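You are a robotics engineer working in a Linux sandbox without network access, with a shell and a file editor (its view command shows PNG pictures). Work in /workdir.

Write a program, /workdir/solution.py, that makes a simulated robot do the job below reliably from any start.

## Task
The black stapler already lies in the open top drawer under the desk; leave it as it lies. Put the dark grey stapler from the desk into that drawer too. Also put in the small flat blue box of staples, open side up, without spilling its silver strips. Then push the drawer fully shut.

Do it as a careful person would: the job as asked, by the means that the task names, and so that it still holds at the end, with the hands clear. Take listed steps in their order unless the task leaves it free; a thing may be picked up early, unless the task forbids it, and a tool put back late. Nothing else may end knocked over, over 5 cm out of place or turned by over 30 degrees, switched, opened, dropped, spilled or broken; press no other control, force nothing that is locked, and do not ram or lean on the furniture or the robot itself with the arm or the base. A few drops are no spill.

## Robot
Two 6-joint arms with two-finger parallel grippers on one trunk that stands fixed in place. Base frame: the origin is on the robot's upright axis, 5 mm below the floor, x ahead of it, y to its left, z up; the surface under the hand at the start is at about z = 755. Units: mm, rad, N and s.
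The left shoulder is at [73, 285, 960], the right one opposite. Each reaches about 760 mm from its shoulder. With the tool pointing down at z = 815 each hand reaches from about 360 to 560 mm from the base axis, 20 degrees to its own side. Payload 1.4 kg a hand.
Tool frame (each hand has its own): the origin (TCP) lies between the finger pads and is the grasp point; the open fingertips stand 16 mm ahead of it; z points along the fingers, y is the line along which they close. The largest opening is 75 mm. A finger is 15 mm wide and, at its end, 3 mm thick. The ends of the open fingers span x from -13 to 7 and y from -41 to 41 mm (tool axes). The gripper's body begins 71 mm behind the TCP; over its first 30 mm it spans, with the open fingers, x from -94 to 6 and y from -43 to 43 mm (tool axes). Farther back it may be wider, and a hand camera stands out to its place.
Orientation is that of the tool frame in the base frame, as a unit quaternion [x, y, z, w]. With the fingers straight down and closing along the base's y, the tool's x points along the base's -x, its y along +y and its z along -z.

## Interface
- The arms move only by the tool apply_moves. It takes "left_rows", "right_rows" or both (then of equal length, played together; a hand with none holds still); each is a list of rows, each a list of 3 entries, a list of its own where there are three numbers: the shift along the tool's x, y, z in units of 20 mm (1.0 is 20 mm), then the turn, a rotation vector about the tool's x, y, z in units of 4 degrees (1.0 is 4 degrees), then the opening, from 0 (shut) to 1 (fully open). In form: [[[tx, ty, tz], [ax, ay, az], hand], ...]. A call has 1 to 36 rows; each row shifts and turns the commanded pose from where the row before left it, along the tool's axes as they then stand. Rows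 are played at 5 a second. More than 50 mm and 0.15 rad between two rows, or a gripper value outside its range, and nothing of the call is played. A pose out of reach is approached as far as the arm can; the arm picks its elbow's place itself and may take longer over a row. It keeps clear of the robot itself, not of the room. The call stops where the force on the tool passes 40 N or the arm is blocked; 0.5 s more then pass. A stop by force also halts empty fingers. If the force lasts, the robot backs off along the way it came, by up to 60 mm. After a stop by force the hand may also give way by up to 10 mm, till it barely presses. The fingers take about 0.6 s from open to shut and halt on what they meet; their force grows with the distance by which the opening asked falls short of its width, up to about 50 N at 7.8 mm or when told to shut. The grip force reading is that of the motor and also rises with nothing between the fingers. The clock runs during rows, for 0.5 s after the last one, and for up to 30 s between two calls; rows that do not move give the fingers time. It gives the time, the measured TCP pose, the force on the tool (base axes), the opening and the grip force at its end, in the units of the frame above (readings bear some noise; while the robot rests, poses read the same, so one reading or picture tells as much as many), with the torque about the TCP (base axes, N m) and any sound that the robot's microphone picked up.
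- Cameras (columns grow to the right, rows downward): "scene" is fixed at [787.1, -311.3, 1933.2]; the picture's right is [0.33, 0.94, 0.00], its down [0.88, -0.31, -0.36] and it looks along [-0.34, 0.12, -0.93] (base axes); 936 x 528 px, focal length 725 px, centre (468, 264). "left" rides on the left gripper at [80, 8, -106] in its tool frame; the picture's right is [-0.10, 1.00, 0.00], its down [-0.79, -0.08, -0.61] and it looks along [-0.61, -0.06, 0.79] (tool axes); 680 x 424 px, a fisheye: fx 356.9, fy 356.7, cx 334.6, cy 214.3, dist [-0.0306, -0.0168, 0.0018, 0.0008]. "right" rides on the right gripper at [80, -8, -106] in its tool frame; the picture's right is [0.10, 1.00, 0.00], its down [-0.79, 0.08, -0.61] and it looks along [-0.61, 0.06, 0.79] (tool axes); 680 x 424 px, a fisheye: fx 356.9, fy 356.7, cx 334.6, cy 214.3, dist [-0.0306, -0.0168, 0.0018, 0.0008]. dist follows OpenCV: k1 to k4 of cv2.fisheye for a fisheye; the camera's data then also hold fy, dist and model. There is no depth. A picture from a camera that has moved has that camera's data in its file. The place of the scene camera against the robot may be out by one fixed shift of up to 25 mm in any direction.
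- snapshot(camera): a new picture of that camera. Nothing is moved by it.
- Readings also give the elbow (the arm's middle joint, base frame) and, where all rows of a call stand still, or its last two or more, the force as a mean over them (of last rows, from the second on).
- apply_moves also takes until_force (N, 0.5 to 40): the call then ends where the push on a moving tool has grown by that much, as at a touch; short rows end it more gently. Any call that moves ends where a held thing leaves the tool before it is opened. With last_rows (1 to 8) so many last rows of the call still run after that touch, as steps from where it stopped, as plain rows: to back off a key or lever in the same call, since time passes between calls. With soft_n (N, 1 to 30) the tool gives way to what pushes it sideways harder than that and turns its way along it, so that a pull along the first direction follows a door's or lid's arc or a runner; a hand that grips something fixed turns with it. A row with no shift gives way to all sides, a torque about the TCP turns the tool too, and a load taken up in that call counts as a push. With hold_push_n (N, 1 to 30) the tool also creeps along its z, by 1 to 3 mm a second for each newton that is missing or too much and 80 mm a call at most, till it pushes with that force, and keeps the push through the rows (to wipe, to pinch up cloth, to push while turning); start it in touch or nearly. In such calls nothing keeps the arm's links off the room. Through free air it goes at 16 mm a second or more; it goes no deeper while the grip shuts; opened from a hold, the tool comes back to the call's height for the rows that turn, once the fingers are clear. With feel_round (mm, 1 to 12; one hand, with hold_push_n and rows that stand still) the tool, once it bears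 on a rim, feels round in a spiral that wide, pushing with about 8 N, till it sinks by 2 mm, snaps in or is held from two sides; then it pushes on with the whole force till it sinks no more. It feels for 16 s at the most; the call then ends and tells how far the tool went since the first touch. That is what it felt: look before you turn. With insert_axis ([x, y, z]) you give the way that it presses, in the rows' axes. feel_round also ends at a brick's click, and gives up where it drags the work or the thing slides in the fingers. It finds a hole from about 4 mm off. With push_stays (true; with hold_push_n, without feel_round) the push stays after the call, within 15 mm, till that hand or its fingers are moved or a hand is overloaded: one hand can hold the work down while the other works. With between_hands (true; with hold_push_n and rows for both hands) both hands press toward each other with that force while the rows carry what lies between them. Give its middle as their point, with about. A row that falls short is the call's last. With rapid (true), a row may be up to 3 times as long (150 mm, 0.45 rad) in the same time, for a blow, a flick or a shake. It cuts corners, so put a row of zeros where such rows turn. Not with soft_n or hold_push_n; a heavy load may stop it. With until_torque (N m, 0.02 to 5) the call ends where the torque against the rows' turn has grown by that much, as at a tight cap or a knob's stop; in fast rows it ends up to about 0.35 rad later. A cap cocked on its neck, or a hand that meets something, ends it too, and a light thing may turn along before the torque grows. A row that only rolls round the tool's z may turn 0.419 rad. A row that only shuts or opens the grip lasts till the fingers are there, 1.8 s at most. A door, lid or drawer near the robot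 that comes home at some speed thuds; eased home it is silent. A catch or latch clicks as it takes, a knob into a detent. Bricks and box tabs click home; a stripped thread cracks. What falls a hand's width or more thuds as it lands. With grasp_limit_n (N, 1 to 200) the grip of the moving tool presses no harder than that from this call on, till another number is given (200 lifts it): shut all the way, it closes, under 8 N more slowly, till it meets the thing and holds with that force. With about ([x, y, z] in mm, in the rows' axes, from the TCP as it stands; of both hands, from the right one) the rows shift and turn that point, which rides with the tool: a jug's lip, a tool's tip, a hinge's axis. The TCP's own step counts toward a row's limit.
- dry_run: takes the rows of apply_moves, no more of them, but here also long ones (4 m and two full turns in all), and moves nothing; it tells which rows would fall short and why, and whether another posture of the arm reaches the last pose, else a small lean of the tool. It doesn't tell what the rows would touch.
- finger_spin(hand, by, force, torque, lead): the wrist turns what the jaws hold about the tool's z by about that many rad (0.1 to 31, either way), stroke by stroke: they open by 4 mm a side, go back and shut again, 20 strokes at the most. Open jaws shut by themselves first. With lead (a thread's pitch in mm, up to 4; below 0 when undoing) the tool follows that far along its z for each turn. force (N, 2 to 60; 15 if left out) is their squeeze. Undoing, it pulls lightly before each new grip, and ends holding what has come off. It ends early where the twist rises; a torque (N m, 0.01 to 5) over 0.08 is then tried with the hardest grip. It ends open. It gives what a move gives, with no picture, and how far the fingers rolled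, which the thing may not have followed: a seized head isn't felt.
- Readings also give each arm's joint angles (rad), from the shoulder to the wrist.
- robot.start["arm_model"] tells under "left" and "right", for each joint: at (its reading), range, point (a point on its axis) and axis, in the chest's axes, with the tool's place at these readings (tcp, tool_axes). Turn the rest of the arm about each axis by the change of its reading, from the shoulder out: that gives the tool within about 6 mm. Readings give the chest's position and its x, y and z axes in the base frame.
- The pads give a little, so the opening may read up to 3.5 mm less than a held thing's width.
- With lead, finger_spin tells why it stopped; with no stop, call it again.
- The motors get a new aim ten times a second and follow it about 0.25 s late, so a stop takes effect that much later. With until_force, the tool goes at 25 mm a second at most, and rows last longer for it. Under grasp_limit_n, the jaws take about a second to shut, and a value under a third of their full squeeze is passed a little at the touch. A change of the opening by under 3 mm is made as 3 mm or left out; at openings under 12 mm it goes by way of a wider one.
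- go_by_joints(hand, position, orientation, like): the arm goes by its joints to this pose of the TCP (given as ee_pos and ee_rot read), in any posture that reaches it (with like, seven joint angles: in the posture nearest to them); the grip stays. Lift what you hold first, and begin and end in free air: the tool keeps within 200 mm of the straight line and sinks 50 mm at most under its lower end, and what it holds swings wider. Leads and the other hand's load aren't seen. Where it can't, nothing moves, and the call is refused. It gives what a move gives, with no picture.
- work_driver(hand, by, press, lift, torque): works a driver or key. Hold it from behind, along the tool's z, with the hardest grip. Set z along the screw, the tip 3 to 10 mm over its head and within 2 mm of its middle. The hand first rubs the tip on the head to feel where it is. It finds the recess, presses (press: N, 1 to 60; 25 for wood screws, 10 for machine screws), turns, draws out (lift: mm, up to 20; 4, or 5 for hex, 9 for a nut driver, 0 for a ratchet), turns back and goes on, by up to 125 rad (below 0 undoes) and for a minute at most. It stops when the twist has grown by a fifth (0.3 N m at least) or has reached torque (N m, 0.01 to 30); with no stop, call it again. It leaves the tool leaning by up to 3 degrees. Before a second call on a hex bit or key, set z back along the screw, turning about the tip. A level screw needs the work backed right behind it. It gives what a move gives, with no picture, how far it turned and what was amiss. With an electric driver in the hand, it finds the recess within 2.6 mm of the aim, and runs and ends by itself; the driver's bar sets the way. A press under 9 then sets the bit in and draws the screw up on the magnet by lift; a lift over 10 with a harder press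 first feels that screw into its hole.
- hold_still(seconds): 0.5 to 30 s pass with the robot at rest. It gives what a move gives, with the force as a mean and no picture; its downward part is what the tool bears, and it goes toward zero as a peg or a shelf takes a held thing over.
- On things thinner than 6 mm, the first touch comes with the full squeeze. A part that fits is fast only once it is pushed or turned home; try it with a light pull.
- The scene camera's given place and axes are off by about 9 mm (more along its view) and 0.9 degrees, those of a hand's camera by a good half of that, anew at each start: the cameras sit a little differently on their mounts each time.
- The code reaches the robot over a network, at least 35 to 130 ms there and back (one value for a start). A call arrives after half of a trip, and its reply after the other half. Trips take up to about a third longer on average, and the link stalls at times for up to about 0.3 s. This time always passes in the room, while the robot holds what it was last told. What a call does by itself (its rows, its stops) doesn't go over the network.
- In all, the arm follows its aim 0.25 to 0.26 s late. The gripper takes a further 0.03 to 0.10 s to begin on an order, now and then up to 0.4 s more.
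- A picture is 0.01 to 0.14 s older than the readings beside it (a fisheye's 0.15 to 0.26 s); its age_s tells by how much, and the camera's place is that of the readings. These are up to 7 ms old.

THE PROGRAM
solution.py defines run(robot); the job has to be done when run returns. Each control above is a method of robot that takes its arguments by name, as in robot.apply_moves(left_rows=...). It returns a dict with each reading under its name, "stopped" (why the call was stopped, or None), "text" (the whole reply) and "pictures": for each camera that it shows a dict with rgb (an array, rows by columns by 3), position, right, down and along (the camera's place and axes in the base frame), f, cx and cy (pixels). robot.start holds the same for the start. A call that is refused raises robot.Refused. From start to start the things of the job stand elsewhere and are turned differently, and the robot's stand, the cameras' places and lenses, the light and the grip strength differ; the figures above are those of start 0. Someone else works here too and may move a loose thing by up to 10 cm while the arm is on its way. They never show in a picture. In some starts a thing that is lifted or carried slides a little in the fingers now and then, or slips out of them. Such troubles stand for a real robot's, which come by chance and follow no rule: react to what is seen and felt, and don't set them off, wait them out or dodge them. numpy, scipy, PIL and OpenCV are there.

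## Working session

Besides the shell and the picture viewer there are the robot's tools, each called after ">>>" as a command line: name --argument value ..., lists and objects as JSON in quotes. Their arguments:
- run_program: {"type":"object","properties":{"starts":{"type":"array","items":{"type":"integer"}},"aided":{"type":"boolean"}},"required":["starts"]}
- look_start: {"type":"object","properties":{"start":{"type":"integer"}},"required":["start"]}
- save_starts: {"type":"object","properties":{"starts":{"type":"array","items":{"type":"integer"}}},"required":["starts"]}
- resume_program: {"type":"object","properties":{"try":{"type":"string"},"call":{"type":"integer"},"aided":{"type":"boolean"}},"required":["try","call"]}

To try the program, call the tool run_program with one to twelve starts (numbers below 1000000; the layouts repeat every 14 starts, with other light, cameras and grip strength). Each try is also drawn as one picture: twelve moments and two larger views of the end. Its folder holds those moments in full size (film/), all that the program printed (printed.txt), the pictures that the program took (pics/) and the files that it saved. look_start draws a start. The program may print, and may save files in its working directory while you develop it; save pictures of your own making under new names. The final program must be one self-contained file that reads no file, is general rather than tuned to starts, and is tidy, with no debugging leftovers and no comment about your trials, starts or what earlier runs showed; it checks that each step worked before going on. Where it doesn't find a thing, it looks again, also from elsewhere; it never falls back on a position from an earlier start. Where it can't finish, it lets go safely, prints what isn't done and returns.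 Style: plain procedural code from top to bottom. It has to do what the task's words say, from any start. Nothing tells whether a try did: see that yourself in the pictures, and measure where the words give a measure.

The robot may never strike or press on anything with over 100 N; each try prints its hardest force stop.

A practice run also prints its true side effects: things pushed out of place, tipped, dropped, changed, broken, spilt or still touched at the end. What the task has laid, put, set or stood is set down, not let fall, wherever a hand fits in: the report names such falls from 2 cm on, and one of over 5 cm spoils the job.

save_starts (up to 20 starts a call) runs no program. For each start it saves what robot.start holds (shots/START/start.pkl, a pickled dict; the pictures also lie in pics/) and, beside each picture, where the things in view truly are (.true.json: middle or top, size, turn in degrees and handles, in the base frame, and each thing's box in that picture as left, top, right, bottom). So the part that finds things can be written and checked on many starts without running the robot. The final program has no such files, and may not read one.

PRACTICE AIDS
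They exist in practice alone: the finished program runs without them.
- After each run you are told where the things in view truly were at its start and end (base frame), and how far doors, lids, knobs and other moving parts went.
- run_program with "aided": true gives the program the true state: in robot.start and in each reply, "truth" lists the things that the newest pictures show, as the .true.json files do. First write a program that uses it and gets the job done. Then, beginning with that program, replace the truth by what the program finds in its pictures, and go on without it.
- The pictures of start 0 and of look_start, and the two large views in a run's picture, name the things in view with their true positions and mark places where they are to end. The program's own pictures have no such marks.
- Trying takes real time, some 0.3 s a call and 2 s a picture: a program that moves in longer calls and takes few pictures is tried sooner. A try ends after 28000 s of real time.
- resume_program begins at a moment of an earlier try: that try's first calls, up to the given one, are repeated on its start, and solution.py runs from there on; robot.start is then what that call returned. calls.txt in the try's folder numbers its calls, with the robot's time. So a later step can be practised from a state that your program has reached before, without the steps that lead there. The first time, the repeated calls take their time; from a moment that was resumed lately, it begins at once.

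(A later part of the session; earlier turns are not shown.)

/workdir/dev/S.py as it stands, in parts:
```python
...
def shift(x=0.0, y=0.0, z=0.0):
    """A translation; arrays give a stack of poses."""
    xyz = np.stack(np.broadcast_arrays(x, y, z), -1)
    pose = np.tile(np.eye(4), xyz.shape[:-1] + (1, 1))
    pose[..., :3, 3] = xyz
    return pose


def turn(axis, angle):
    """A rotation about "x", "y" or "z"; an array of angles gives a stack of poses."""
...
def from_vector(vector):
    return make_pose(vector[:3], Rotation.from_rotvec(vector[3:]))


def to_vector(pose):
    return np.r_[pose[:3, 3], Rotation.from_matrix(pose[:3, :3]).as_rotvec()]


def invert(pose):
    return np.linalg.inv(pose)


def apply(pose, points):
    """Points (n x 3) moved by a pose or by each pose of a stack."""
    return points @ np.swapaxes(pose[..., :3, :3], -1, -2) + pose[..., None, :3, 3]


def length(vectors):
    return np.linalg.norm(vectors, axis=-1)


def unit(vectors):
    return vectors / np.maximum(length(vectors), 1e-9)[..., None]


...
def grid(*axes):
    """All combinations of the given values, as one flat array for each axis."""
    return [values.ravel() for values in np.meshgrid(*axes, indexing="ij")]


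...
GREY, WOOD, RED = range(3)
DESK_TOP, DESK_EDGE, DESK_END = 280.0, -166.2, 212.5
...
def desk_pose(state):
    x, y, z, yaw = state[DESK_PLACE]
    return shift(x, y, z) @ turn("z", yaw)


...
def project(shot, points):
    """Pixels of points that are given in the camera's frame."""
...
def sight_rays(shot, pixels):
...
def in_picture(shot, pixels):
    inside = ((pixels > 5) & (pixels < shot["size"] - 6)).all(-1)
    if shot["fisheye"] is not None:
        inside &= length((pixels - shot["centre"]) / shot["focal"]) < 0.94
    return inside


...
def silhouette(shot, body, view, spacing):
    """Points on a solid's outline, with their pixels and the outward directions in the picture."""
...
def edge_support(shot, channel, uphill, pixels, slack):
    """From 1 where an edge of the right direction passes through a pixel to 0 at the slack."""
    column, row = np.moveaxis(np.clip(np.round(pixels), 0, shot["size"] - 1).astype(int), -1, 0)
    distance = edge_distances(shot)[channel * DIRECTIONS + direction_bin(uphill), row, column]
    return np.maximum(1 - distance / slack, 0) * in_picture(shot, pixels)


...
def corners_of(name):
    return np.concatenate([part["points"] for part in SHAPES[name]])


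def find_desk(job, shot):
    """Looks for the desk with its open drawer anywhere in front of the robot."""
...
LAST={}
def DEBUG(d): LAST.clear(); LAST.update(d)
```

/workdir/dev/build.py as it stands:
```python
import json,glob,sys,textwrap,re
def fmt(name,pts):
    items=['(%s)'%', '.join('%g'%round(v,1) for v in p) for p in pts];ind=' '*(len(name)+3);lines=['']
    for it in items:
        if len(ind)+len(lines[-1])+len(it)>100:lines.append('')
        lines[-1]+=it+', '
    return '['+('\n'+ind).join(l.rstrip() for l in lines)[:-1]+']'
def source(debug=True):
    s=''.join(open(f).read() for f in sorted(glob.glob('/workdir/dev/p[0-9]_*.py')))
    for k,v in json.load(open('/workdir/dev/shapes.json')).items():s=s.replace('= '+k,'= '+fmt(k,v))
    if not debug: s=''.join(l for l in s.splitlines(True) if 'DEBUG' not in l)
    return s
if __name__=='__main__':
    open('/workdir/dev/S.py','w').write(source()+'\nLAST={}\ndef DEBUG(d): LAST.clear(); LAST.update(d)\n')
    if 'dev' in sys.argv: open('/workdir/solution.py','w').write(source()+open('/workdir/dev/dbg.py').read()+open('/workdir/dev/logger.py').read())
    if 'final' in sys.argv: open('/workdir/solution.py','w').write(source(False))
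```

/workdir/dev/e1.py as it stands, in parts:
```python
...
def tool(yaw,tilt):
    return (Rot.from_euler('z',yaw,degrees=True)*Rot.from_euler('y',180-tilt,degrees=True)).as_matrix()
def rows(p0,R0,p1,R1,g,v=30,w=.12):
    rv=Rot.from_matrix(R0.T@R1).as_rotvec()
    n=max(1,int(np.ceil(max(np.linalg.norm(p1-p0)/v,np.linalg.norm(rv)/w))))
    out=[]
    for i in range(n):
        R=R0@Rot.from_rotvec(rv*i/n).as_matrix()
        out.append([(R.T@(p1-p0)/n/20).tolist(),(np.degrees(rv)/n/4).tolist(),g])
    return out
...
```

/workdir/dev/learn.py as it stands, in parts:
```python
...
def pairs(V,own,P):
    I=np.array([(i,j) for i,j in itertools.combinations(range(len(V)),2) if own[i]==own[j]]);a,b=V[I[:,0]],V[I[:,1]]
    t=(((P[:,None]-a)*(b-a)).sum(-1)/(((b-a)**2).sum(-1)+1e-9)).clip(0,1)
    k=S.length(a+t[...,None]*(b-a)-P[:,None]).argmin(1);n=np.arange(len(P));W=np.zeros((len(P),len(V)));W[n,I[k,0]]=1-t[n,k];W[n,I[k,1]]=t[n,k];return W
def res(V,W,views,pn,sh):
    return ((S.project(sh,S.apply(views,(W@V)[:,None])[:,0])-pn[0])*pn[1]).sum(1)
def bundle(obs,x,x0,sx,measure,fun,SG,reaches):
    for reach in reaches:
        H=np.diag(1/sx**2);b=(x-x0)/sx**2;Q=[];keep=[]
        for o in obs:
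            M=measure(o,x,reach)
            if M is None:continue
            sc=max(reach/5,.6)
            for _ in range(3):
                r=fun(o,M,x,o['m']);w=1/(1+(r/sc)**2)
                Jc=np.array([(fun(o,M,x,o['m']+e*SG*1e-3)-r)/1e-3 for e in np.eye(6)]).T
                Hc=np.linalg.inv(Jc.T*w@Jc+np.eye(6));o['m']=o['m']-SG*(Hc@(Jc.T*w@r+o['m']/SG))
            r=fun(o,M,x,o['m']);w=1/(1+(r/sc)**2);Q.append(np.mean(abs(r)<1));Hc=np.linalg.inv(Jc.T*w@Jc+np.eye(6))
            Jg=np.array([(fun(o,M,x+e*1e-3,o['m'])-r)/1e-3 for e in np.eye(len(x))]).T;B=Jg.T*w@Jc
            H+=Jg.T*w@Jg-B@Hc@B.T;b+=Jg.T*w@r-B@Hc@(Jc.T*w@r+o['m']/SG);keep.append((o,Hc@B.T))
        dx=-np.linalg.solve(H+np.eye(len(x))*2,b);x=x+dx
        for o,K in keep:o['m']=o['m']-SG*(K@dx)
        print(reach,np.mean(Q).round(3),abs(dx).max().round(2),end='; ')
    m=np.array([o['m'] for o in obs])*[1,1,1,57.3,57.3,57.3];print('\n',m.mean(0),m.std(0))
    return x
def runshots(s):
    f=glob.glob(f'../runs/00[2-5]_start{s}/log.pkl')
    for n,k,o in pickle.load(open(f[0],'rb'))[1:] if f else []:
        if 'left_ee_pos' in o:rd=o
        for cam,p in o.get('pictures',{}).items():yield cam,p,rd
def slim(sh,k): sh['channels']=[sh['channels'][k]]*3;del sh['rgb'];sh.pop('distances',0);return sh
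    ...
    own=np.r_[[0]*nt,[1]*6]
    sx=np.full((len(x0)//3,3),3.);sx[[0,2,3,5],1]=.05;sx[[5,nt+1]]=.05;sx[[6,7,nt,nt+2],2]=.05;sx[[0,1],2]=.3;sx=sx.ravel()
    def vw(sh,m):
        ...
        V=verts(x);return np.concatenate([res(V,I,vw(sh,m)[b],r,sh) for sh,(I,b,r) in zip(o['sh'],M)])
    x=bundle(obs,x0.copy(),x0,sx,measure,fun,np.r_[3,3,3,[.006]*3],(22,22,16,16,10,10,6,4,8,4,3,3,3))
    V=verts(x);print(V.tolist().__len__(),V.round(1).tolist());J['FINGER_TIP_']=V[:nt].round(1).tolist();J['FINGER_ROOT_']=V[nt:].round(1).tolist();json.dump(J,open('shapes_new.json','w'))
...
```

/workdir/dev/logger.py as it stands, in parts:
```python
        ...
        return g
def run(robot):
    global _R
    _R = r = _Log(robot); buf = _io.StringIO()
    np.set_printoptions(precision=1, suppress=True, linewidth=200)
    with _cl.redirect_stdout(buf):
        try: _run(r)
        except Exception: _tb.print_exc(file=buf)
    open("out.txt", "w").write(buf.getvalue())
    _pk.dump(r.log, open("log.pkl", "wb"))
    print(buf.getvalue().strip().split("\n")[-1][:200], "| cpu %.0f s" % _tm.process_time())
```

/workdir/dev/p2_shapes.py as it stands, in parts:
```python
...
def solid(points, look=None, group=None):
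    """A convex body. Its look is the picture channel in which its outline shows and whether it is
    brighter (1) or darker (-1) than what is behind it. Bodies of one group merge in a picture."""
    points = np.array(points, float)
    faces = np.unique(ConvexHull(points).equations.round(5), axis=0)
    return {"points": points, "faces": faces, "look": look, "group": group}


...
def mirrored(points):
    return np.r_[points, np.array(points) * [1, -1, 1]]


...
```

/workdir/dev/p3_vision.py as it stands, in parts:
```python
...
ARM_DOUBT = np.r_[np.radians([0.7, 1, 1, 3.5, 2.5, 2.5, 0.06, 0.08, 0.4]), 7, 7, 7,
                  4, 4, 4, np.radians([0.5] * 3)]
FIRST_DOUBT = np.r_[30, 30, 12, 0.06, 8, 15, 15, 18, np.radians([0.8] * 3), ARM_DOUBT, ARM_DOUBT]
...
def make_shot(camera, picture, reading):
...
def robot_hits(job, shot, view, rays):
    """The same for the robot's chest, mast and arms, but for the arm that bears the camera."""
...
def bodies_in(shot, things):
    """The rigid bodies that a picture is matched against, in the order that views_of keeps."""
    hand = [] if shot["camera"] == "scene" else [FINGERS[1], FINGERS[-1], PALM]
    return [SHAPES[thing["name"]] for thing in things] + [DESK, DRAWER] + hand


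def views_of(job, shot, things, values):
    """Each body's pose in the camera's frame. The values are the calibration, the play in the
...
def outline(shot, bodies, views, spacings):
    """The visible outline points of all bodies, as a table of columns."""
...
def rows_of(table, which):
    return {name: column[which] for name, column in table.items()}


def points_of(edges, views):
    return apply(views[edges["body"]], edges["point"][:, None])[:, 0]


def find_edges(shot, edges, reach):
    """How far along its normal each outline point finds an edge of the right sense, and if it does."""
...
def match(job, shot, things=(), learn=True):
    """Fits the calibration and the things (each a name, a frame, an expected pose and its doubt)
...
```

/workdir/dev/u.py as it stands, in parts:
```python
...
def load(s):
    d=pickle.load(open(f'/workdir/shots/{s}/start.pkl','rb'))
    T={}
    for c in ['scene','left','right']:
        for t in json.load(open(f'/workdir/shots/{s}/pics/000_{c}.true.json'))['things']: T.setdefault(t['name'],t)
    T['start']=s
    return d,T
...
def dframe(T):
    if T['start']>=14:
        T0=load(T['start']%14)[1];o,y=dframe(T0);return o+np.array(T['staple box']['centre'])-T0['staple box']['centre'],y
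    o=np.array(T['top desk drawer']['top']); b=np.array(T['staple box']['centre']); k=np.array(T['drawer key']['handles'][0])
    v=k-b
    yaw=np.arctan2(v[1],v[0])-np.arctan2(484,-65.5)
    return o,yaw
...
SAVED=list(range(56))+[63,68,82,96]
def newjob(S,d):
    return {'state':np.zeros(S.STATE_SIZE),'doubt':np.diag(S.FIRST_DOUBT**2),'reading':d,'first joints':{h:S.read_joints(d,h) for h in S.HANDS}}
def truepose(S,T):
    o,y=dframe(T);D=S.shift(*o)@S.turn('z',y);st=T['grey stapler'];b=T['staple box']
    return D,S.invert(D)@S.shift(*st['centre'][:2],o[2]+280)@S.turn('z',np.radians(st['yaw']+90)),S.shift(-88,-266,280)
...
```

View /workdir/dev/v.png

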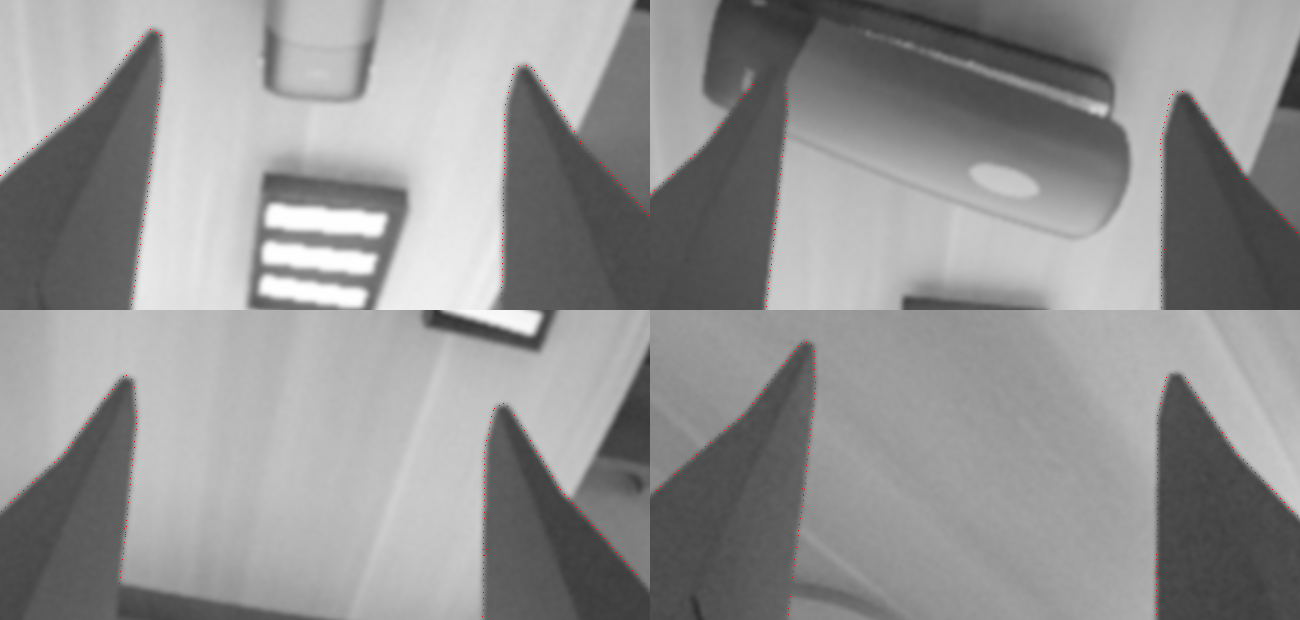

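```bash
cd /workdir/dev; python3 - <<'E'
import json
J=json.load(open('shapes.json'))
J["FINGER_TIP_"]=[[5,0,16],[5,2,16],[-1,0,16],[-5,0,14.8],[7.5,6.2,-13.2],[6,0,-13],[-21,0,-13],[7,2,11]]
J["FINGER_ROOT_"]=J["FINGER_TIP_"][4:7]+[[7,22,-52],[5,1,-52],[-72,4,-57]]
json.dump(J,open('shapes.json','w'))
E
sed -i 's/np.r_\[3,3,3,\[.006\]\*3\]/np.r_[3,3,5,[.006]*3]/; s/sx\[\[0,2,3,5\],1\]=.05/sx[[0,2,3,5,6],1]=.02/; s/sx\[\[0,1\],2\]=.3/sx[[0,1,2],2]=.02/' learn.py; OMP_NUM_THREADS=1 python3 learn.py; cp shapes_new.json shapes.json
sed -i 's/4, 4, 4, np.radians(\[0.5\] \* 3)/3.5, 3.5, 6, np.radians([0.4] * 3)/' p3_vision.py; python3 build.py
cat > learn2.py <<'E'
from learn import *
J=json.load(open('shapes.json'));obs=[];E=[]
for s in SAVED:
    d,T=load(s);job=newjob(S,d);D,st,bx=truepose(S,T);o,y=dframe(T);job['state'][:4]=*o,y;job['doubt'][:4,:4]=np.diag([.5,.5,.5,.002])**2
    box=dict(name='box',frame='desk',pose=bx,doubt=np.r_[.3,.3,.1,[.001]*3])
    for c,p,rd in [(c,p,d) for c,p in d['pictures'].items()]+[r for r in runshots(s) if r[0]!='scene']:
        sh=S.make_shot(c,p,rd);q,(b,)=S.match(job,sh,[box])
        if c!='scene' and rd is not d and s==17:print(c[0],'%.2f'%q,'%.2f'%b['found'],np.degrees(S.LAST['values'][S.STATE_SIZE:][:6]).round(1),end=' ')
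        if q>.75:
            sh['job']={**job};obs.append(dict(sh=slim(sh,2),m=np.zeros(6),view=sh['view']@st))
        else:print('bad',s,c,q)
    if s in(0,14,3,17):print('\n',s,job['state'][11:29]*np.r_[[57.3]*9,[1]*6,[57.3]*3])
nb=len(J['STAPLER_BASE_']);x0=np.array(J['STAPLER_BASE_']+J['STAPLER_LEVER_'],float).ravel()
def verts(x):x=x.reshape(-1,3);return np.r_[S.mirrored(x[:nb]),S.mirrored(x[nb:])]
own=np.arange(len(x0)//3*2)>=2*nb
def measure(o,x,reach):
    V=verts(x);sh=o['sh'];B=[[S.solid(V[~own],(2,-1),'s'),S.solid(V[own],(2,-1),'s')]];vs=[o['view']@S.from_vector(o['m'])]
    if sh['camera']!='scene':B+=[[{**p,'look':None} for p in b] for b in S.bodies_in(sh,[])[2:]];vs+=list(S.views_of(sh['job'],sh,[],np.r_[sh['job']['state'],np.zeros(6)])[2:])
    e=S.outline(sh,B,vs,[4]*5);P=S.points_of(e,np.array(vs));e=S.rows_of(e,S.robot_hits(sh['job'],sh,sh['view'],S.unit(P))>S.length(P))
    if len(e['body'])<15:return None
    off,fd=S.find_edges(sh,e,reach);px=(e['pixel']+off[:,None]*e['uphill'])[fd];e=S.rows_of(e,fd)
    if fd.sum()<10:return None
    return pairs(V,own,e['point']),(px,e['uphill'])
def fun(o,M,x,m):return res(verts(x),M[0],o['view']@S.from_vector(m),M[1],o['sh'])
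x=bundle(obs,x0.copy(),x0,np.full(len(x0),2.),measure,fun,np.r_[.7,.7,.3,.001,.001,.008],(8,6,4,4,3,3,3,3,3,3)).reshape(-1,3)
print(x.round(1).tolist());J['STAPLER_BASE_']=x[:nb].round(1).tolist();J['STAPLER_LEVER_']=x[nb:].round(1).tolist();json.dump(J,open('shapes_new.json','w'))
E
time OMP_NUM_THREADS=1 python3 learn2.py
```

```text
22 0.55 5.4; 22 0.714 3.53; 16 0.764 1.6; 16 0.772 2.45; 10 0.846 3.07; 10 0.808 4.7; 6 0.807 4.48; 4 0.832 2.89; 8 0.795 4.7; 4 0.843 2.54; 3 0.884 1.77; 3 0.884 1.32; 3 0.885 1.03; 
 [-0.52  1.11 -2.61 -0.09  0.09  0.07] [3.09 3.23 5.54 0.21 0.21 0.28]
14 [[16.3, 0.0, 16.0], [4.0, 1.3, 16.0], [15.2, -0.0, 16.0], [-6.2, -0.0, 11.5], [8.1, 6.2, -12.9], [6.0, -0.1, -13.0], [-23.7, -0.0, -12.8], [5.4, 2.0, 11.0], [8.1, 6.2, -12.9], [6.0, -0.1, -13.0], [-23.7, -0.0, -12.8], [7.8, 23.0, -52.1], [5.0, 1.0, -52.0], [-70.0, 4.3, -57.0]]
[-1.11  1.45 -3.29 -0.    0.    0.  ] [ 0.07  0.77 -1.94 -0.    0.    0.  ]
bad 0 right 0.7075471698113207

 0 [-0.65 -1.12  0.21 -0.19 -1.32 -0.04 -0.   -0.04  0.21  0.28  1.64 -0.85 -0.26  3.97 -5.3  -0.19 -0.05 -0.35]
bad 3 right 0.7411764705882353
bad 3 right 0.7162162162162162

 3 [ 0.24 -1.52  0.49  5.89  1.6  -1.79  0.   -0.04  0.26  0.79  2.5  -0.31 -0.31 -1.85  7.66  0.35  0.55  0.55]

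 14 [-0.64 -1.02  0.05 -0.13 -1.34  0.61 -0.02 -0.01  0.37  1.42  2.04 -1.52  4.62 -0.37 -3.21  0.01  0.25  0.41]
l 0.86 1.00 [ 0.   0.   0.   0.1 -0.1 -0. ] r 0.89 1.00 [-0.  0.  0.  0.  0.  0.] r 0.91 1.00 [ 0.   0.   0.  -0.  -0.1 -0. ] r 0.94 1.00 [ 0. -0. -0. -0. -0.  0.] r 0.86 1.00 [-0.1  0.   0.  -0.1  0.   0.3] r 0.89 0.97 [ 0.  -0.1 -0.  -0.  -0.3  0.1] r 0.81 1.00 [-0.1  0.   0.   0.1  0.3 -0.1] r 0.95 1.00 [-0.1  0.   0.1  0.2  0.1  0.2] r 0.96 1.00 [ 0.1  0.   0.  -0.1 -0.   0.1] r 0.87 1.00 [ 0.   0.  -0.   0.2  0.  -0.2] r 0.78 1.00 [ 0.  -0.1 -0.1 -0.1 -0.1 -0.2] r 0.86 1.00 [-0.1  0.  -0.  -0.4 -0.   0.1] r 0.82 1.00 [-0.1 -0.  -0.  -0.1 -0.   0. ] r 0.82 1.00 [-0.1  0.  -0.  -0.1 -0.1  0. ] r 0.95 1.00 [ 0.1  0.   0.  -0.1 -0.   0.1] r 0.93 1.00 [ 0.   0.   0.   0.3  0.1 -0.1] r 0.89 1.00 [-0.1 -0.   0.   0.   0.1  0.1] r 0.82 0.75 [-0.1 -0.   0.1  0.5  0.2  0.2] r 0.69 0.00 [-0.1  0.   0.   0.1  0.3  0. ] bad 17 right 0.6858974358974359
r 0.64 0.00 [ 0.   0.   0.1  0.5 -0.1  0.3] bad 17 right 0.6428571428571429
r 0.89 0.70 [ 0.1  0.2  0.1  0.3 -0.2 -0.3] r 0.91 1.00 [ 0.1 -0.  -0.  -0.1 -0.1 -0.1] l 0.84 1.00 [-0.1 -0.  -0.   0.   0.1  0. ] l 0.84 0.00 [ 0.1  0.  -0.   0.  -0.   0.1] l 0.78 0.00 [ 0.  -0.  -0.   0.   0.5  0. ] l 0.93 1.00 [ 0.   0.1  0.  -0.2 -0.2 -0. ] 
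 17 [ 0.13 -1.37  0.89  4.94  1.7  -1.63  0.01  0.    0.27  0.88 -0.31  0.04 -1.48  1.71 -8.29 -0.32 -0.37  0.02]
8 0.603 3.86; 6 0.847 1.95; 4 0.86 2.01; 4 0.848 3.34; 3 0.865 2.51; 3 0.874 1.72; 3 0.879 1.34; 3 0.879 1.08; 3 0.879 0.85; 3 0.877 1.12; 
 [ 0.01 -0.14 -0.    0.    0.   -0.03] [0.33 0.45 0.05 0.   0.   0.17]
[[-68.0, 16.4, 1.7], [-64.9, 17.9, 0.8], [61.5, 19.6, 1.0], [68.1, 7.6, 2.2], [-72.6, 13.6, 18.4], [-63.2, 20.8, 17.1], [62.2, 21.0, 7.6], [68.6, 9.7, 9.7], [-65.5, 19.1, 4.4], [-69.7, 17.3, 32.9], [-63.0, 9.9, 40.2], [61.3, 19.9, 41.1], [66.7, 8.4, 44.8], [64.7, 9.6, 55.3], [58.0, 18.8, 52.8], [5.4, 21.5, 13.8], [0.3, 18.2, 46.9], [1.1, 10.9, 54.8]]
real	2m27.693s
user	2m18.731s
sys	0m7.985s
```

```bash
cd /workdir/dev; python3 - <<'E'
import json
J=json.load(open('shapes.json'))
J["FINGER_TIP_"]=[[4,0,16],[4,1.6,16],[-1,0,15.5],[-6,0,13],[8,6.2,-13],[6,0,-13],[-23.5,0,-13],[6,2,11]]
J["FINGER_ROOT_"]=J["FINGER_TIP_"][4:7]+[[7.5,23,-52],[5,1,-52],[-70,4.3,-57]]
J['STAPLER_BASE_']=[(-68,17,1),(-65,20,1),(61.5,20,1),(68,8,1.5),(-69,17,16),(-64,20.8,16),(62,21,8),(68.6,9.7,9.7)]
J['STAPLER_LEVER_']=[(-68,18,18),(-69,17.3,32.9),(-63,9.9,40.2),(61.3,19.9,41.1),(66.7,8.4,43),(64.7,9.6,56),(58,18.8,53),(0,20,30),(0,18.2,47),(0,10.9,54.5),(43,9,58)]
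json.dump(J,open('shapes.json','w'))
E
sed -i 's/H+np.eye(len(x))\*2,b/H+np.eye(len(x))*(1e7 if reach>4 else 3),b/; s/(22,22,16,16,10,10,6,4,8,4,3,3,3)/(30,22,22,16,16,10,10,6,4,3,3,8,4,3,3,3,3,3)/' learn.py; OMP_NUM_THREADS=1 python3 learn.py
```

```text
30 0.537 0.0; 22 0.635 0.0; 22 0.648 0.0; 16 0.708 0.0; 16 0.713 0.0; 10 0.764 0.0; 10 0.769 0.0; 6 0.797 0.0; 4 0.81 2.24; 3 0.925 2.67; 3 0.93 0.61; 8 0.881 0.0; 4 0.919 2.64; 3 0.92 2.13; 3 0.924 0.3; 3 0.93 2.28; 3 0.922 2.4; 3 0.93 0.47; 
 [-0.51  0.92 -2.55 -0.09  0.08  0.06] [3.11 3.25 5.54 0.27 0.2  0.28]
14 [[8.2, 0.1, 16.0], [4.8, 1.5, 16.0], [7.8, 0.0, 15.5], [-6.3, -0.0, 11.3], [8.0, 7.1, -14.4], [6.0, -0.1, -13.0], [-23.6, -0.0, -12.7], [8.0, 2.5, 11.0], [8.0, 7.1, -14.4], [6.0, -0.1, -13.0], [-23.6, -0.0, -12.7], [7.7, 23.2, -52.1], [5.0, 1.0, -52.0], [-70.4, 4.4, -57.0]]
[-1.09  1.27 -3.24 -0.    0.    0.  ] [ 0.08  0.57 -1.87 -0.    0.    0.  ]
```

```bash
cd /workdir/dev; python3 - <<'E'
import json
J=json.load(open('shapes.json'))
J["FINGER_TIP_"]=[[5,0,16],[5,1.5,16],[0,0,14.8],[-6.3,0,11.3],[8,6.6,-13.7],[6,0,-13],[-23.6,0,-12.7],[7,2.3,11]]
J["FINGER_ROOT_"]=J["FINGER_TIP_"][4:7]+[[7.7,23.2,-52.1],[5,1,-52],[-70.4,4.4,-57]]
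json.dump(J,open('shapes.json','w'))
E
cat > p4_find.py <<'E'


# ---------------------------------------------------------------- finding the things

ON_DESK = {"x": (-420, 200), "y": (-540, DESK_EDGE), "z": DESK_TOP}
IN_DRAWER = {"x": (-130, 130), "y": (-150, 150), "z": 0.0}
LYING = np.array([8, 8, 0.3, 0.003, 0.003, 0.12])


def lying_thing(name, pose, doubt=LYING):
    return {"name": name, "frame": "desk", "pose": pose, "doubt": doubt}


def likely_poses(job, shot, name, area):
    """The few places in an area where the thing's outline has the most edges under it."""
    tile, view, guesses = 60, shot["view"], []
    dx, dy = grid(np.arange(-tile / 2, tile / 2, 4), np.arange(-tile / 2, tile / 2, 4))
    middle = area["z"] + corners_of(name)[:, 2].mean()
    for x, y in zip(*grid(*(np.arange(low + tile / 2, high + tile / 2, tile) for low, high in (area["x"], area["y"])))):
        points = apply(view, np.c_[np.r_[x, x + dx], np.r_[y, y + dy], np.full(len(dx) + 1, middle)])
        pixels = project(shot, points)
        if not (in_picture(shot, pixels) & (robot_hits(job, shot, view, unit(points)) > length(points))).any():
            continue
        scale = shot["focal"][0] / length(points[0])
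        for yaw in np.radians(np.arange(0, 180 if name == "box" else 360, 15)):
            pose = shift(x, y, area["z"]) @ turn("z", yaw)
            _, rim, outward = silhouette(shot, {"points": corners_of(name)}, view @ pose, 8 * scale)
            support = edge_support(shot, RED, -outward, rim + (pixels[1:] - pixels[0])[:, None], 9 * scale)
            score = support.sum(1) / max(len(rim), 30)
            guesses.append((score.max(), shift(dx[score.argmax()], dy[score.argmax()]) @ pose))
    chosen = []
    for score, pose in sorted(guesses, key=lambda guess: -guess[0]):
        if score < 0.4 or len(chosen) == 4:
            break
        if all(length(pose[:3, 3] - other[:3, 3]) > 30 or pose[:3, 0] @ other[:3, 0] < 0.5 for other in chosen):
            chosen.append(pose)
    return chosen


def search(job, shot, name, area, least=0.72):
    """The pose of the thing if a matched picture shows it in that area, else None."""
    fits = [match(job, shot, [lying_thing(name, pose)], learn=False)[1][0]
            for pose in likely_poses(job, shot, name, area)]
    DEBUG(locals())
    fits = [fit for fit in fits if fit["found"] > least and fit["in view"] > 0.65]
    return max(fits, key=lambda fit: fit["found"])["pose"] if fits else None
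E
python3 build.py; cat > t_find.py <<'E'
from u import *
import S,time,sys
from multiprocessing import Pool
np.set_printoptions(precision=0)
def one(s):
    d,T=load(s);job=newjob(S,d);D,st,bx=truepose(S,T);out=[]
    sh={c:S.make_shot(c,p,d) for c,p in d['pictures'].items()};S.find_desk(job,sh['scene'])
    for c in ('right','left','scene'):S.match(job,sh[c])
    for c in sh:
        for n,a,tr in(('stapler',S.ON_DESK,st),('box',S.ON_DESK,bx),('stapler',S.IN_DRAWER,S.shift(72,-14)@S.turn('z',-np.pi/2))):
            t=time.time();p=S.search(job,sh[c],n,a,.72 if a is S.ON_DESK else .4);F=[(S.to_vector(S.invert(tr)@f['pose'])[[0,1,5]]*[1,1,57.3],f['found'],f['in view']) for f in S.LAST['fits']]
            out.append((s,c,n if a is S.ON_DESK else 'black',None if p is None else S.to_vector(S.invert(tr)@p)[[0,1,5]]*[1,1,57.3],F,time.time()-t))
    return out
O=sum(Pool(2).map(one,SAVED[:42]),[]);pickle.dump(O,open('find.pkl','wb'))
for c in('scene','right','left'):
    for n in('stapler','box','black'):
        R=[o for o in O if o[1]==c and o[2]==n];E=[(o[0],o[3]) for o in R if o[3] is not None]
        bad=[(s,e) for s,e in E if np.hypot(*e[:2])>12 or abs((e[2]+90)%180-90)>8];flip=sum(abs(e[2])>90 for s,e in E)
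        G=np.array([e for s,e in E if np.hypot(*e[:2])<12]);G[:,2]=(G[:,2]+90)%180-90
        wrong=max([f[1] for o in R for f in o[4] if np.hypot(*f[0][:2])>30 and f[2]>.65]+[0])
        print(c,n,len(E),'/',len(R),'flip',flip,'bad',bad,'mean',G.mean(0).round(1).tolist(),'std',G.std(0).round(1).tolist(),'best wrong %.2f'%wrong,'t %.1f'%np.mean([o[5] for o in R]))
E
time OMP_NUM_THREADS=1 python3 t_find.py
cat > t.py <<'E'
from u import *
import S
def back(job,sh,px,z,base=False):
    C=S.invert(sh['view'])
    if base:C=S.desk_pose(job['state'])@C
    r=C[:3,:3]@S.sight_rays(sh,np.array(px,float));return (C[:3,3]+r*(z-C[2,3])/r[2]).round(0)
for s,L in((0,[((106,403),280,0),((112,527),280,0),((50,305),290,0)]+[(p,z,1) for p in((251,90),(746,67)) for z in(880,895,910)]),(14,[(p,z,1) for p in((611,71),(801,86)) for z in(880,895,910)]+[((602,100),z,1) for z in(820,850)]),(12,[((905,208),280,0),((868,45),280,0),((506,0),280,0)])):
    d,T=load(s);job=newjob(S,d);o,y=dframe(T);job['state'][:4]=*o,y;job['doubt'][:4,:4]=np.diag([.5,.5,.5,.002])**2
    sh=S.make_shot('scene',d['pictures']['scene'],d);S.match(job,sh);print(s,*[back(job,sh,*l) for l in L])
E
python3 t.py
```

```text
scene stapler 3 / 42 flip 0 bad [(10, array([13.,  1., -0.])), (35, array([18., -0., -1.]))] mean [1.1, -0.3, -0.1] std [0.0, 0.0, 0.0] best wrong 0.66 t 1.5
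scene box 5 / 42 flip 1 bad [(16, array([ 9., -9., 90.])), (21, array([ 9., -9., 89.])), (30, array([ 8., -9., 90.])), (31, array([ -7., -10.,  90.])), (39, array([-7., -9., 90.]))] mean [-6.9, -9.5, 0.1] std [0.1, 0.1, 89.9] best wrong 0.71 t 0.9
scene black 6 / 42 flip 1 bad [(0, array([-171.,   14.,  -88.])), (7, array([60., 92., -3.])), (12, array([-166., -126.,   87.])), (24, array([ 82., 116., 179.]))] mean [-7.6, 0.3, 2.5] std [0.5, 0.6, 0.9] best wrong 0.43 t 0.6
right stapler 7 / 42 flip 0 bad [(36, array([22.,  2., -0.]))] mean [-0.0, -0.5, 0.1] std [0.7, 1.2, 0.4] best wrong 0.64 t 2.8
right box 4 / 42 flip 0 bad [(12, array([-29.,   0.,   1.])), (30, array([-17.,  -9.,  90.]))] mean [0.4, -0.4, -0.0] std [0.8, 0.3, 0.2] best wrong 0.62 t 1.8
0 [-102. -712.  280.] [  95. -716.  280.] [-293. -790.  290.] [ -63. -429.  880.] [ -51. -428.  895.] [ -39. -426.  910.] [178. 415. 880.] [186. 404. 895.] [195. 394. 910.]
14 [ 167. -421.  880.] [ 170. -414.  895.] [ 173. -408.  910.] [ -70. -423.  880.] [ -63. -416.  895.] [ -56. -410.  910.] [ 166. -406.  820.] [ 171. -394.  850.]
12 [-107. -716.  280.] [ 172. -719.  280.] [ 244. -167.  280.]Traceback (most recent call last):
  File "/workdir/dev/t_find.py", line 19, in <module>
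    G=np.array([e for s,e in E if np.hypot(*e[:2])<12]);G[:,2]=(G[:,2]+90)%180-90
                                                                ~^^^^^
IndexError: too many indices for array: array is 1-dimensional, but 2 were indexed

real	6m52.527s
user	11m53.681s
sys	0m6.484s
```

```bash
cd /workdir/dev; sed -i 's/RED, -outward/RED, outward/' p4_find.py; python3 build.py
python3 - <<'E'
s=open('e1.py').read();s=s[:s.index('def run')]+'''
def run(robot):
    s=robot.start
    p0,R0=np.array(s['right_ee_pos']),Rot.from_quat(s['right_ee_rot']).as_matrix()
    def probe(p,yaw,tilt,d,n=33):
        p=np.array(p,float);R=tool(yaw,tilt);d=np.array(d,float)
        via=np.array([380,-330,960.])
        rw=rows(p0,R0,via,R,1,1e4,10)+rows(via,R,p,R,1,1e4,10)+[[(R.T@d/20).tolist(),[0,0,0],1]]*n
        t=robot.dry_run(right_rows=rw)['text']
        import re
        m=re.search(r'rows? (\\d+)',t)
        print(yaw,tilt,p,'first bad',p+d*(int(m.group(1))-2) if m else None,t[t.find('(row'):][:110])
    for z in (960,900,860,840,820,800,775,740,720,700,680): probe((330,-370,z),0,0,(-5,0,0))
    for tilt in (-10,-20,-30,20,30,40): probe((330,-370,775),0,tilt,(-5,0,0))
    for yaw in (45,80,-45,-90): probe((330,-370,775),yaw,0,(-5,0,0))
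    probe((400,-200,490),20,0,(4,0,0))
    probe((450,-200,490),20,25,(5,0,0))
    probe((500,-300,775),0,0,(4,0,0))
'''
open('../solution.py','w').write(s+open('logger.py').read())
E
sed -i 's/SAVED\[:42\]/SAVED[:28]/' t_find.py; (OMP_NUM_THREADS=1 python3 t_find.py > find.txt 2>&1 &)
```

```text
(no output)
```

>>> run_program --starts '[0]' --aided true

```text
start 0: the program ran to its end; ended at 1 s after 24 calls; force stops 0; side effects: none; picture: runs/006_start0/film.png
truly, at the start (base frame, mm): grey stapler middle [236.0, -370.0, 771.0], turned 89.0 degrees; top desk drawer top [525.0, -103.0, 475.0], turned 175.0 degrees; staple box middle [415.0, -361.0, 762.0], turned 175.0 degrees; top drawer middle [527.0, -90.0, 502.0], slid to 341.0 (shut 0.0, open 350.0); grey stapler lever middle [228.0, -370.0, 799.0], turned to -0.0 degrees (shut 0.0, open 10.0); grey stapler magazine middle [240.0, -370.0, 787.0], turned to 0.0 degrees (shut 0.0, open 6.0); grey stapler tray middle [225.0, -370.0, 782.0], slid to 0.2 (shut 0.0, open 82.0); staple strip middle [389.0, -361.0, 762.0], turned 178.0 degrees; staple strip middle [415.0, -362.0, 762.0], turned 175.0 degrees; staple strip middle [441.0, -363.0, 762.0], turned 172.0 degrees; drawer key middle [388.0, 91.0, 585.0], turned to 0.0 degrees (shut 0.0, open 90.0)
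truly, at the end (base frame, mm): grey stapler middle [236.0, -370.0, 771.0], turned 89.0 degrees; top desk drawer top [525.0, -103.0, 475.0], turned 175.0 degrees; staple box middle [415.0, -361.0, 762.0], turned 175.0 degrees; top drawer middle [527.0, -90.0, 502.0], slid to 341.0 (shut 0.0, open 350.0); grey stapler lever middle [228.0, -370.0, 799.0], turned to -0.0 degrees (shut 0.0, open 10.0); grey stapler magazine middle [240.0, -370.0, 787.0], turned to 0.0 degrees (shut 0.0, open 6.0); grey stapler tray middle [225.0, -370.0, 782.0], slid to 0.2 (shut 0.0, open 82.0); staple strip middle [389.0, -361.0, 762.0], turned 178.0 degrees; staple strip middle [415.0, -362.0, 762.0], turned 175.0 degrees; staple strip middle [441.0, -363.0, 762.0], turned 172.0 degrees; drawer key middle [388.0, 91.0, 585.0], turned to 0.0 degrees (shut 0.0, open 90.0)
truly, parts that move: top drawer slides from 0 (shut) to 350 (open) mm: 341 at the start, 341 to 341 on the way, 341 at the end; grey stapler lever turns from 0 (shut) to 10 (open) degrees: -0 at the start, -0 to -0 on the way, -0 at the end; grey stapler magazine turns from 0 (shut) to 6 (open) degrees: 0 at the start, 0 to 0 on the way, 0 at the end; grey stapler tray slides from 0 (shut) to 82 (open) mm: 0.2 at the start, 0.2 to 0.2 on the way, 0.2 at the end; drawer key turns from 0 (shut) to 90 (open) degrees: 0 at the start, 0 to 0 on the way, 0 at the end
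0 0 [ 500. -300.  775.] first bad [ 556. -300.  775.] (row 16: the arm can't take that pose from this posture; short by 7.0 mm and 0.0 rad; no clear posture reaches | cpu 0 s
```

```bash
cd /workdir/dev; cat $(ls -d ../runs/* | tail -1)/out.txt; while pgrep -f "^python3 t_find" >/dev/null; do sleep 5; done; cat find.txt
```

```text
0 0 [ 330. -370.  960.] first bad None h
0 0 [ 330. -370.  900.] first bad None h
0 0 [ 330. -370.  860.] first bad [ 165. -370.  860.] (row 35: the arm would meet the robot's body; short by 6.0 mm and 0.0 rad; no clear posture reaches the last p
0 0 [ 330. -370.  840.] first bad [ 165. -370.  840.] (row 35: the arm would meet the robot's body; short by 6.0 mm and 0.0 rad; no clear posture reaches the last p
0 0 [ 330. -370.  820.] first bad [ 165. -370.  820.] (row 35: the arm would meet the robot's body; short by 6.0 mm and 0.0 rad; no clear posture reaches the last p
0 0 [ 330. -370.  800.] first bad [ 165. -370.  800.] (row 35: the arm would meet the robot's body; short by 6.0 mm and 0.0 rad; no clear posture reaches the last p
0 0 [ 330. -370.  775.] first bad [ 175. -370.  775.] (row 33: the arm would meet the robot's body; short by 8.0 mm and 0.0 rad; no clear posture reaches the last p
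0 0 [ 330. -370.  740.] first bad [ 255. -370.  740.] (row 17: the arm would meet the robot's body; short by 7.0 mm and 0.0 rad; no clear posture reaches the last p
0 0 [ 330. -370.  720.] first bad [ 260. -370.  720.] (row 16: the arm would meet the robot's body; short by 6.0 mm and 0.0 rad; no clear posture reaches the last p
0 0 [ 330. -370.  700.] first bad [ 260. -370.  700.] (row 16: the arm would meet the robot's body; short by 7.0 mm and 0.0 rad; no clear posture reaches the last p
0 0 [ 330. -370.  680.] first bad [ 260. -370.  680.] (row 16: the arm would meet the robot's body; short by 7.0 mm and 0.0 rad; no clear posture reaches the last p
0 -10 [ 330. -370.  775.] first bad None h
0 -20 [ 330. -370.  775.] first bad [ 335. -370.  775.] (row 1: joint 4 at its end (1 is at the shoulder); short by 33.0 mm and 0.105 rad; another posture of the arm 
0 -30 [ 330. -370.  775.] first bad [ 335. -370.  775.] (row 1: joint 4 at its end (1 is at the shoulder); short by 54.0 mm and 0.244 rad; another posture of the arm 
0 20 [ 330. -370.  775.] first bad [ 295. -370.  775.] (row 9: the arm would meet the robot's body; short by 7.0 mm and 0.0 rad; no clear posture reaches the last po
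0 30 [ 330. -370.  775.] first bad [ 310. -370.  775.] (row 6: the arm would meet the robot's body; short by 5.0 mm and 0.0 rad; no clear posture reaches the last po
0 40 [ 330. -370.  775.] first bad [ 315. -370.  775.] (row 5: the arm would meet the robot's body; short by 7.0 mm and 0.0 rad; no clear posture reaches the last po
45 0 [ 330. -370.  775.] first bad [ 205. -370.  775.] (row 27: the arm would meet the robot's body; short by 6.0 mm and 0.0 rad; no clear posture reaches the last p
80 0 [ 330. -370.  775.] first bad [ 220. -370.  775.] (row 24: the arm would meet the robot's body; short by 7.0 mm and 0.0 rad; no clear posture reaches the last p
-45 0 [ 330. -370.  775.] first bad [ 205. -370.  775.] (row 27: the arm would meet the robot's body; short by 5.0 mm and 0.0 rad; no clear posture reaches the last p
-90 0 [ 330. -370.  775.] first bad [ 220. -370.  775.] (row 24: the arm would meet the robot's body; short by 6.0 mm and 0.0 rad; no clear posture reaches the last p
20 0 [ 400. -200.  490.] first bad [ 492. -200.  490.] (row 25: joint 2 at its end (1 is at the shoulder); short by 6.0 mm and 0.0 rad; no clear posture reaches the 
20 25 [ 450. -200.  490.] first bad [ 595. -200.  490.] (row 31: the arm is stretched; short by 5.0 mm and 0.0 rad; no clear posture reaches the last pose from here; 
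0 0 [ 500. -300.  775.] first bad [ 556. -300.  775.] (row 16: the arm can't take that pose from this posture; short by 7.0 mm and 0.0 rad; no clear posture reaches
```

```bash
cd /workdir; ls dev; cat dev/find.txt; ps aux | grep python | head
```

```text
S.py
build.py
e1.py
e2.py
find.pkl
find.txt
geo.pkl
geo.py
k0.py
learn.py
learn2.py
logger.py
m0.png
m12.png
m16.png
m4.png
m8.png
mont.py
p1_base.py
p2_shapes.py
p3_vision.py
p4_find.py
shapes.json
shapes_new.json
t.py
t_find.py
t_model.py
u.py
v.png
v2.png
scene stapler 21 / 28 flip 1 bad [(2, array([-105.,  -70.,  142.]))] mean [-0.1, 0.1, -0.3] std [1.1, 0.9, 0.6] best wrong 0.93 t 1.4
scene box 20 / 28 flip 3 bad [] mean [0.4, -0.0, -0.0] std [0.7, 0.3, 0.3] best wrong 0.76 t 0.8
scene black 22 / 28 flip 12 bad [(0, array([12.,  3., -4.])), (7, array([13.,  1.,  2.])), (12, array([ 11., -18., 167.])), (17, array([ -15.,   -1., -179.])), (23, array([ -12.,   -3., -180.]))] mean [-4.4, -0.6, 1.7] std [6.0, 2.2, 2.5] best wrong 0.50 t 0.7
right stapler 18 / 28 flip 0 bad [(12, array([  0., -12.,  -0.]))] mean [-0.3, 0.1, -0.0] std [0.7, 1.3, 0.4] best wrong 0.60 t 2.7
right box 27 / 28 flip 0 bad [] mean [-0.7, -0.1, -0.0] std [1.2, 0.2, 0.1] best wrong 0.87 t 1.8
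right black 10 / 28 flip 0 bad [(1, array([12.,  5., -1.])), (4, array([11.,  5., -2.])), (5, array([12.,  5., -2.])), (11, array([  6., -13., -18.])), (16, array([13.,  5., -2.])), (18, array([13.,  4., -1.])), (19, array([14.,  4., -2.])), (20, array([13.,  4., -1.])), (21, array([12.,  5., -2.]))] mean [-6.5, 4.6, -1.0] std [0.0, 0.0, 0.0] best wrong 0.42 t 1.6
left stapler 12 / 28 flip 0 bad [] mean [0.1, -0.2, -0.2] std [1.2, 0.9, 0.8] best wrong 0.68 t 2.6
left box 27 / 28 flip 1 bad [(12, array([-188.,  -10.,   91.]))] mean [0.0, -0.4, 0.1] std [0.3, 0.3, 0.1] best wrong 0.79 t 1.8
left black 21 / 28 flip 5 bad [(1, array([ 12., -22.,  -3.])), (2, array([13.,  4., -1.])), (3, array([13.,  4., -1.])), (6, array([ 14.,   4., 179.])), (7, array([ 12., -22.,  -3.])), (8, array([12.,  4., -1.])), (9, array([ 11., -22.,  -1.])), (10, array([13.,  4., -2.])), (13, array([13.,  5., -2.])), (14, array([12.,  4., -1.])), (15, array([13.,  5., -1.])), (20, array([13.,  4., -1.])), (21, array([12.,  4., -1.])), (23, array([14.,  4., -2.])), (24, array([13.,  4., -2.])), (25, array([12.,  4., -2.]))] mean [8.0, 4.3, -1.4] std [6.0, 0.6, 0.2] best wrong 0.40 t 1.6
agent     2290  0.0  0.0   4320  2648 ?        S    23:15   0:00 grep python
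```

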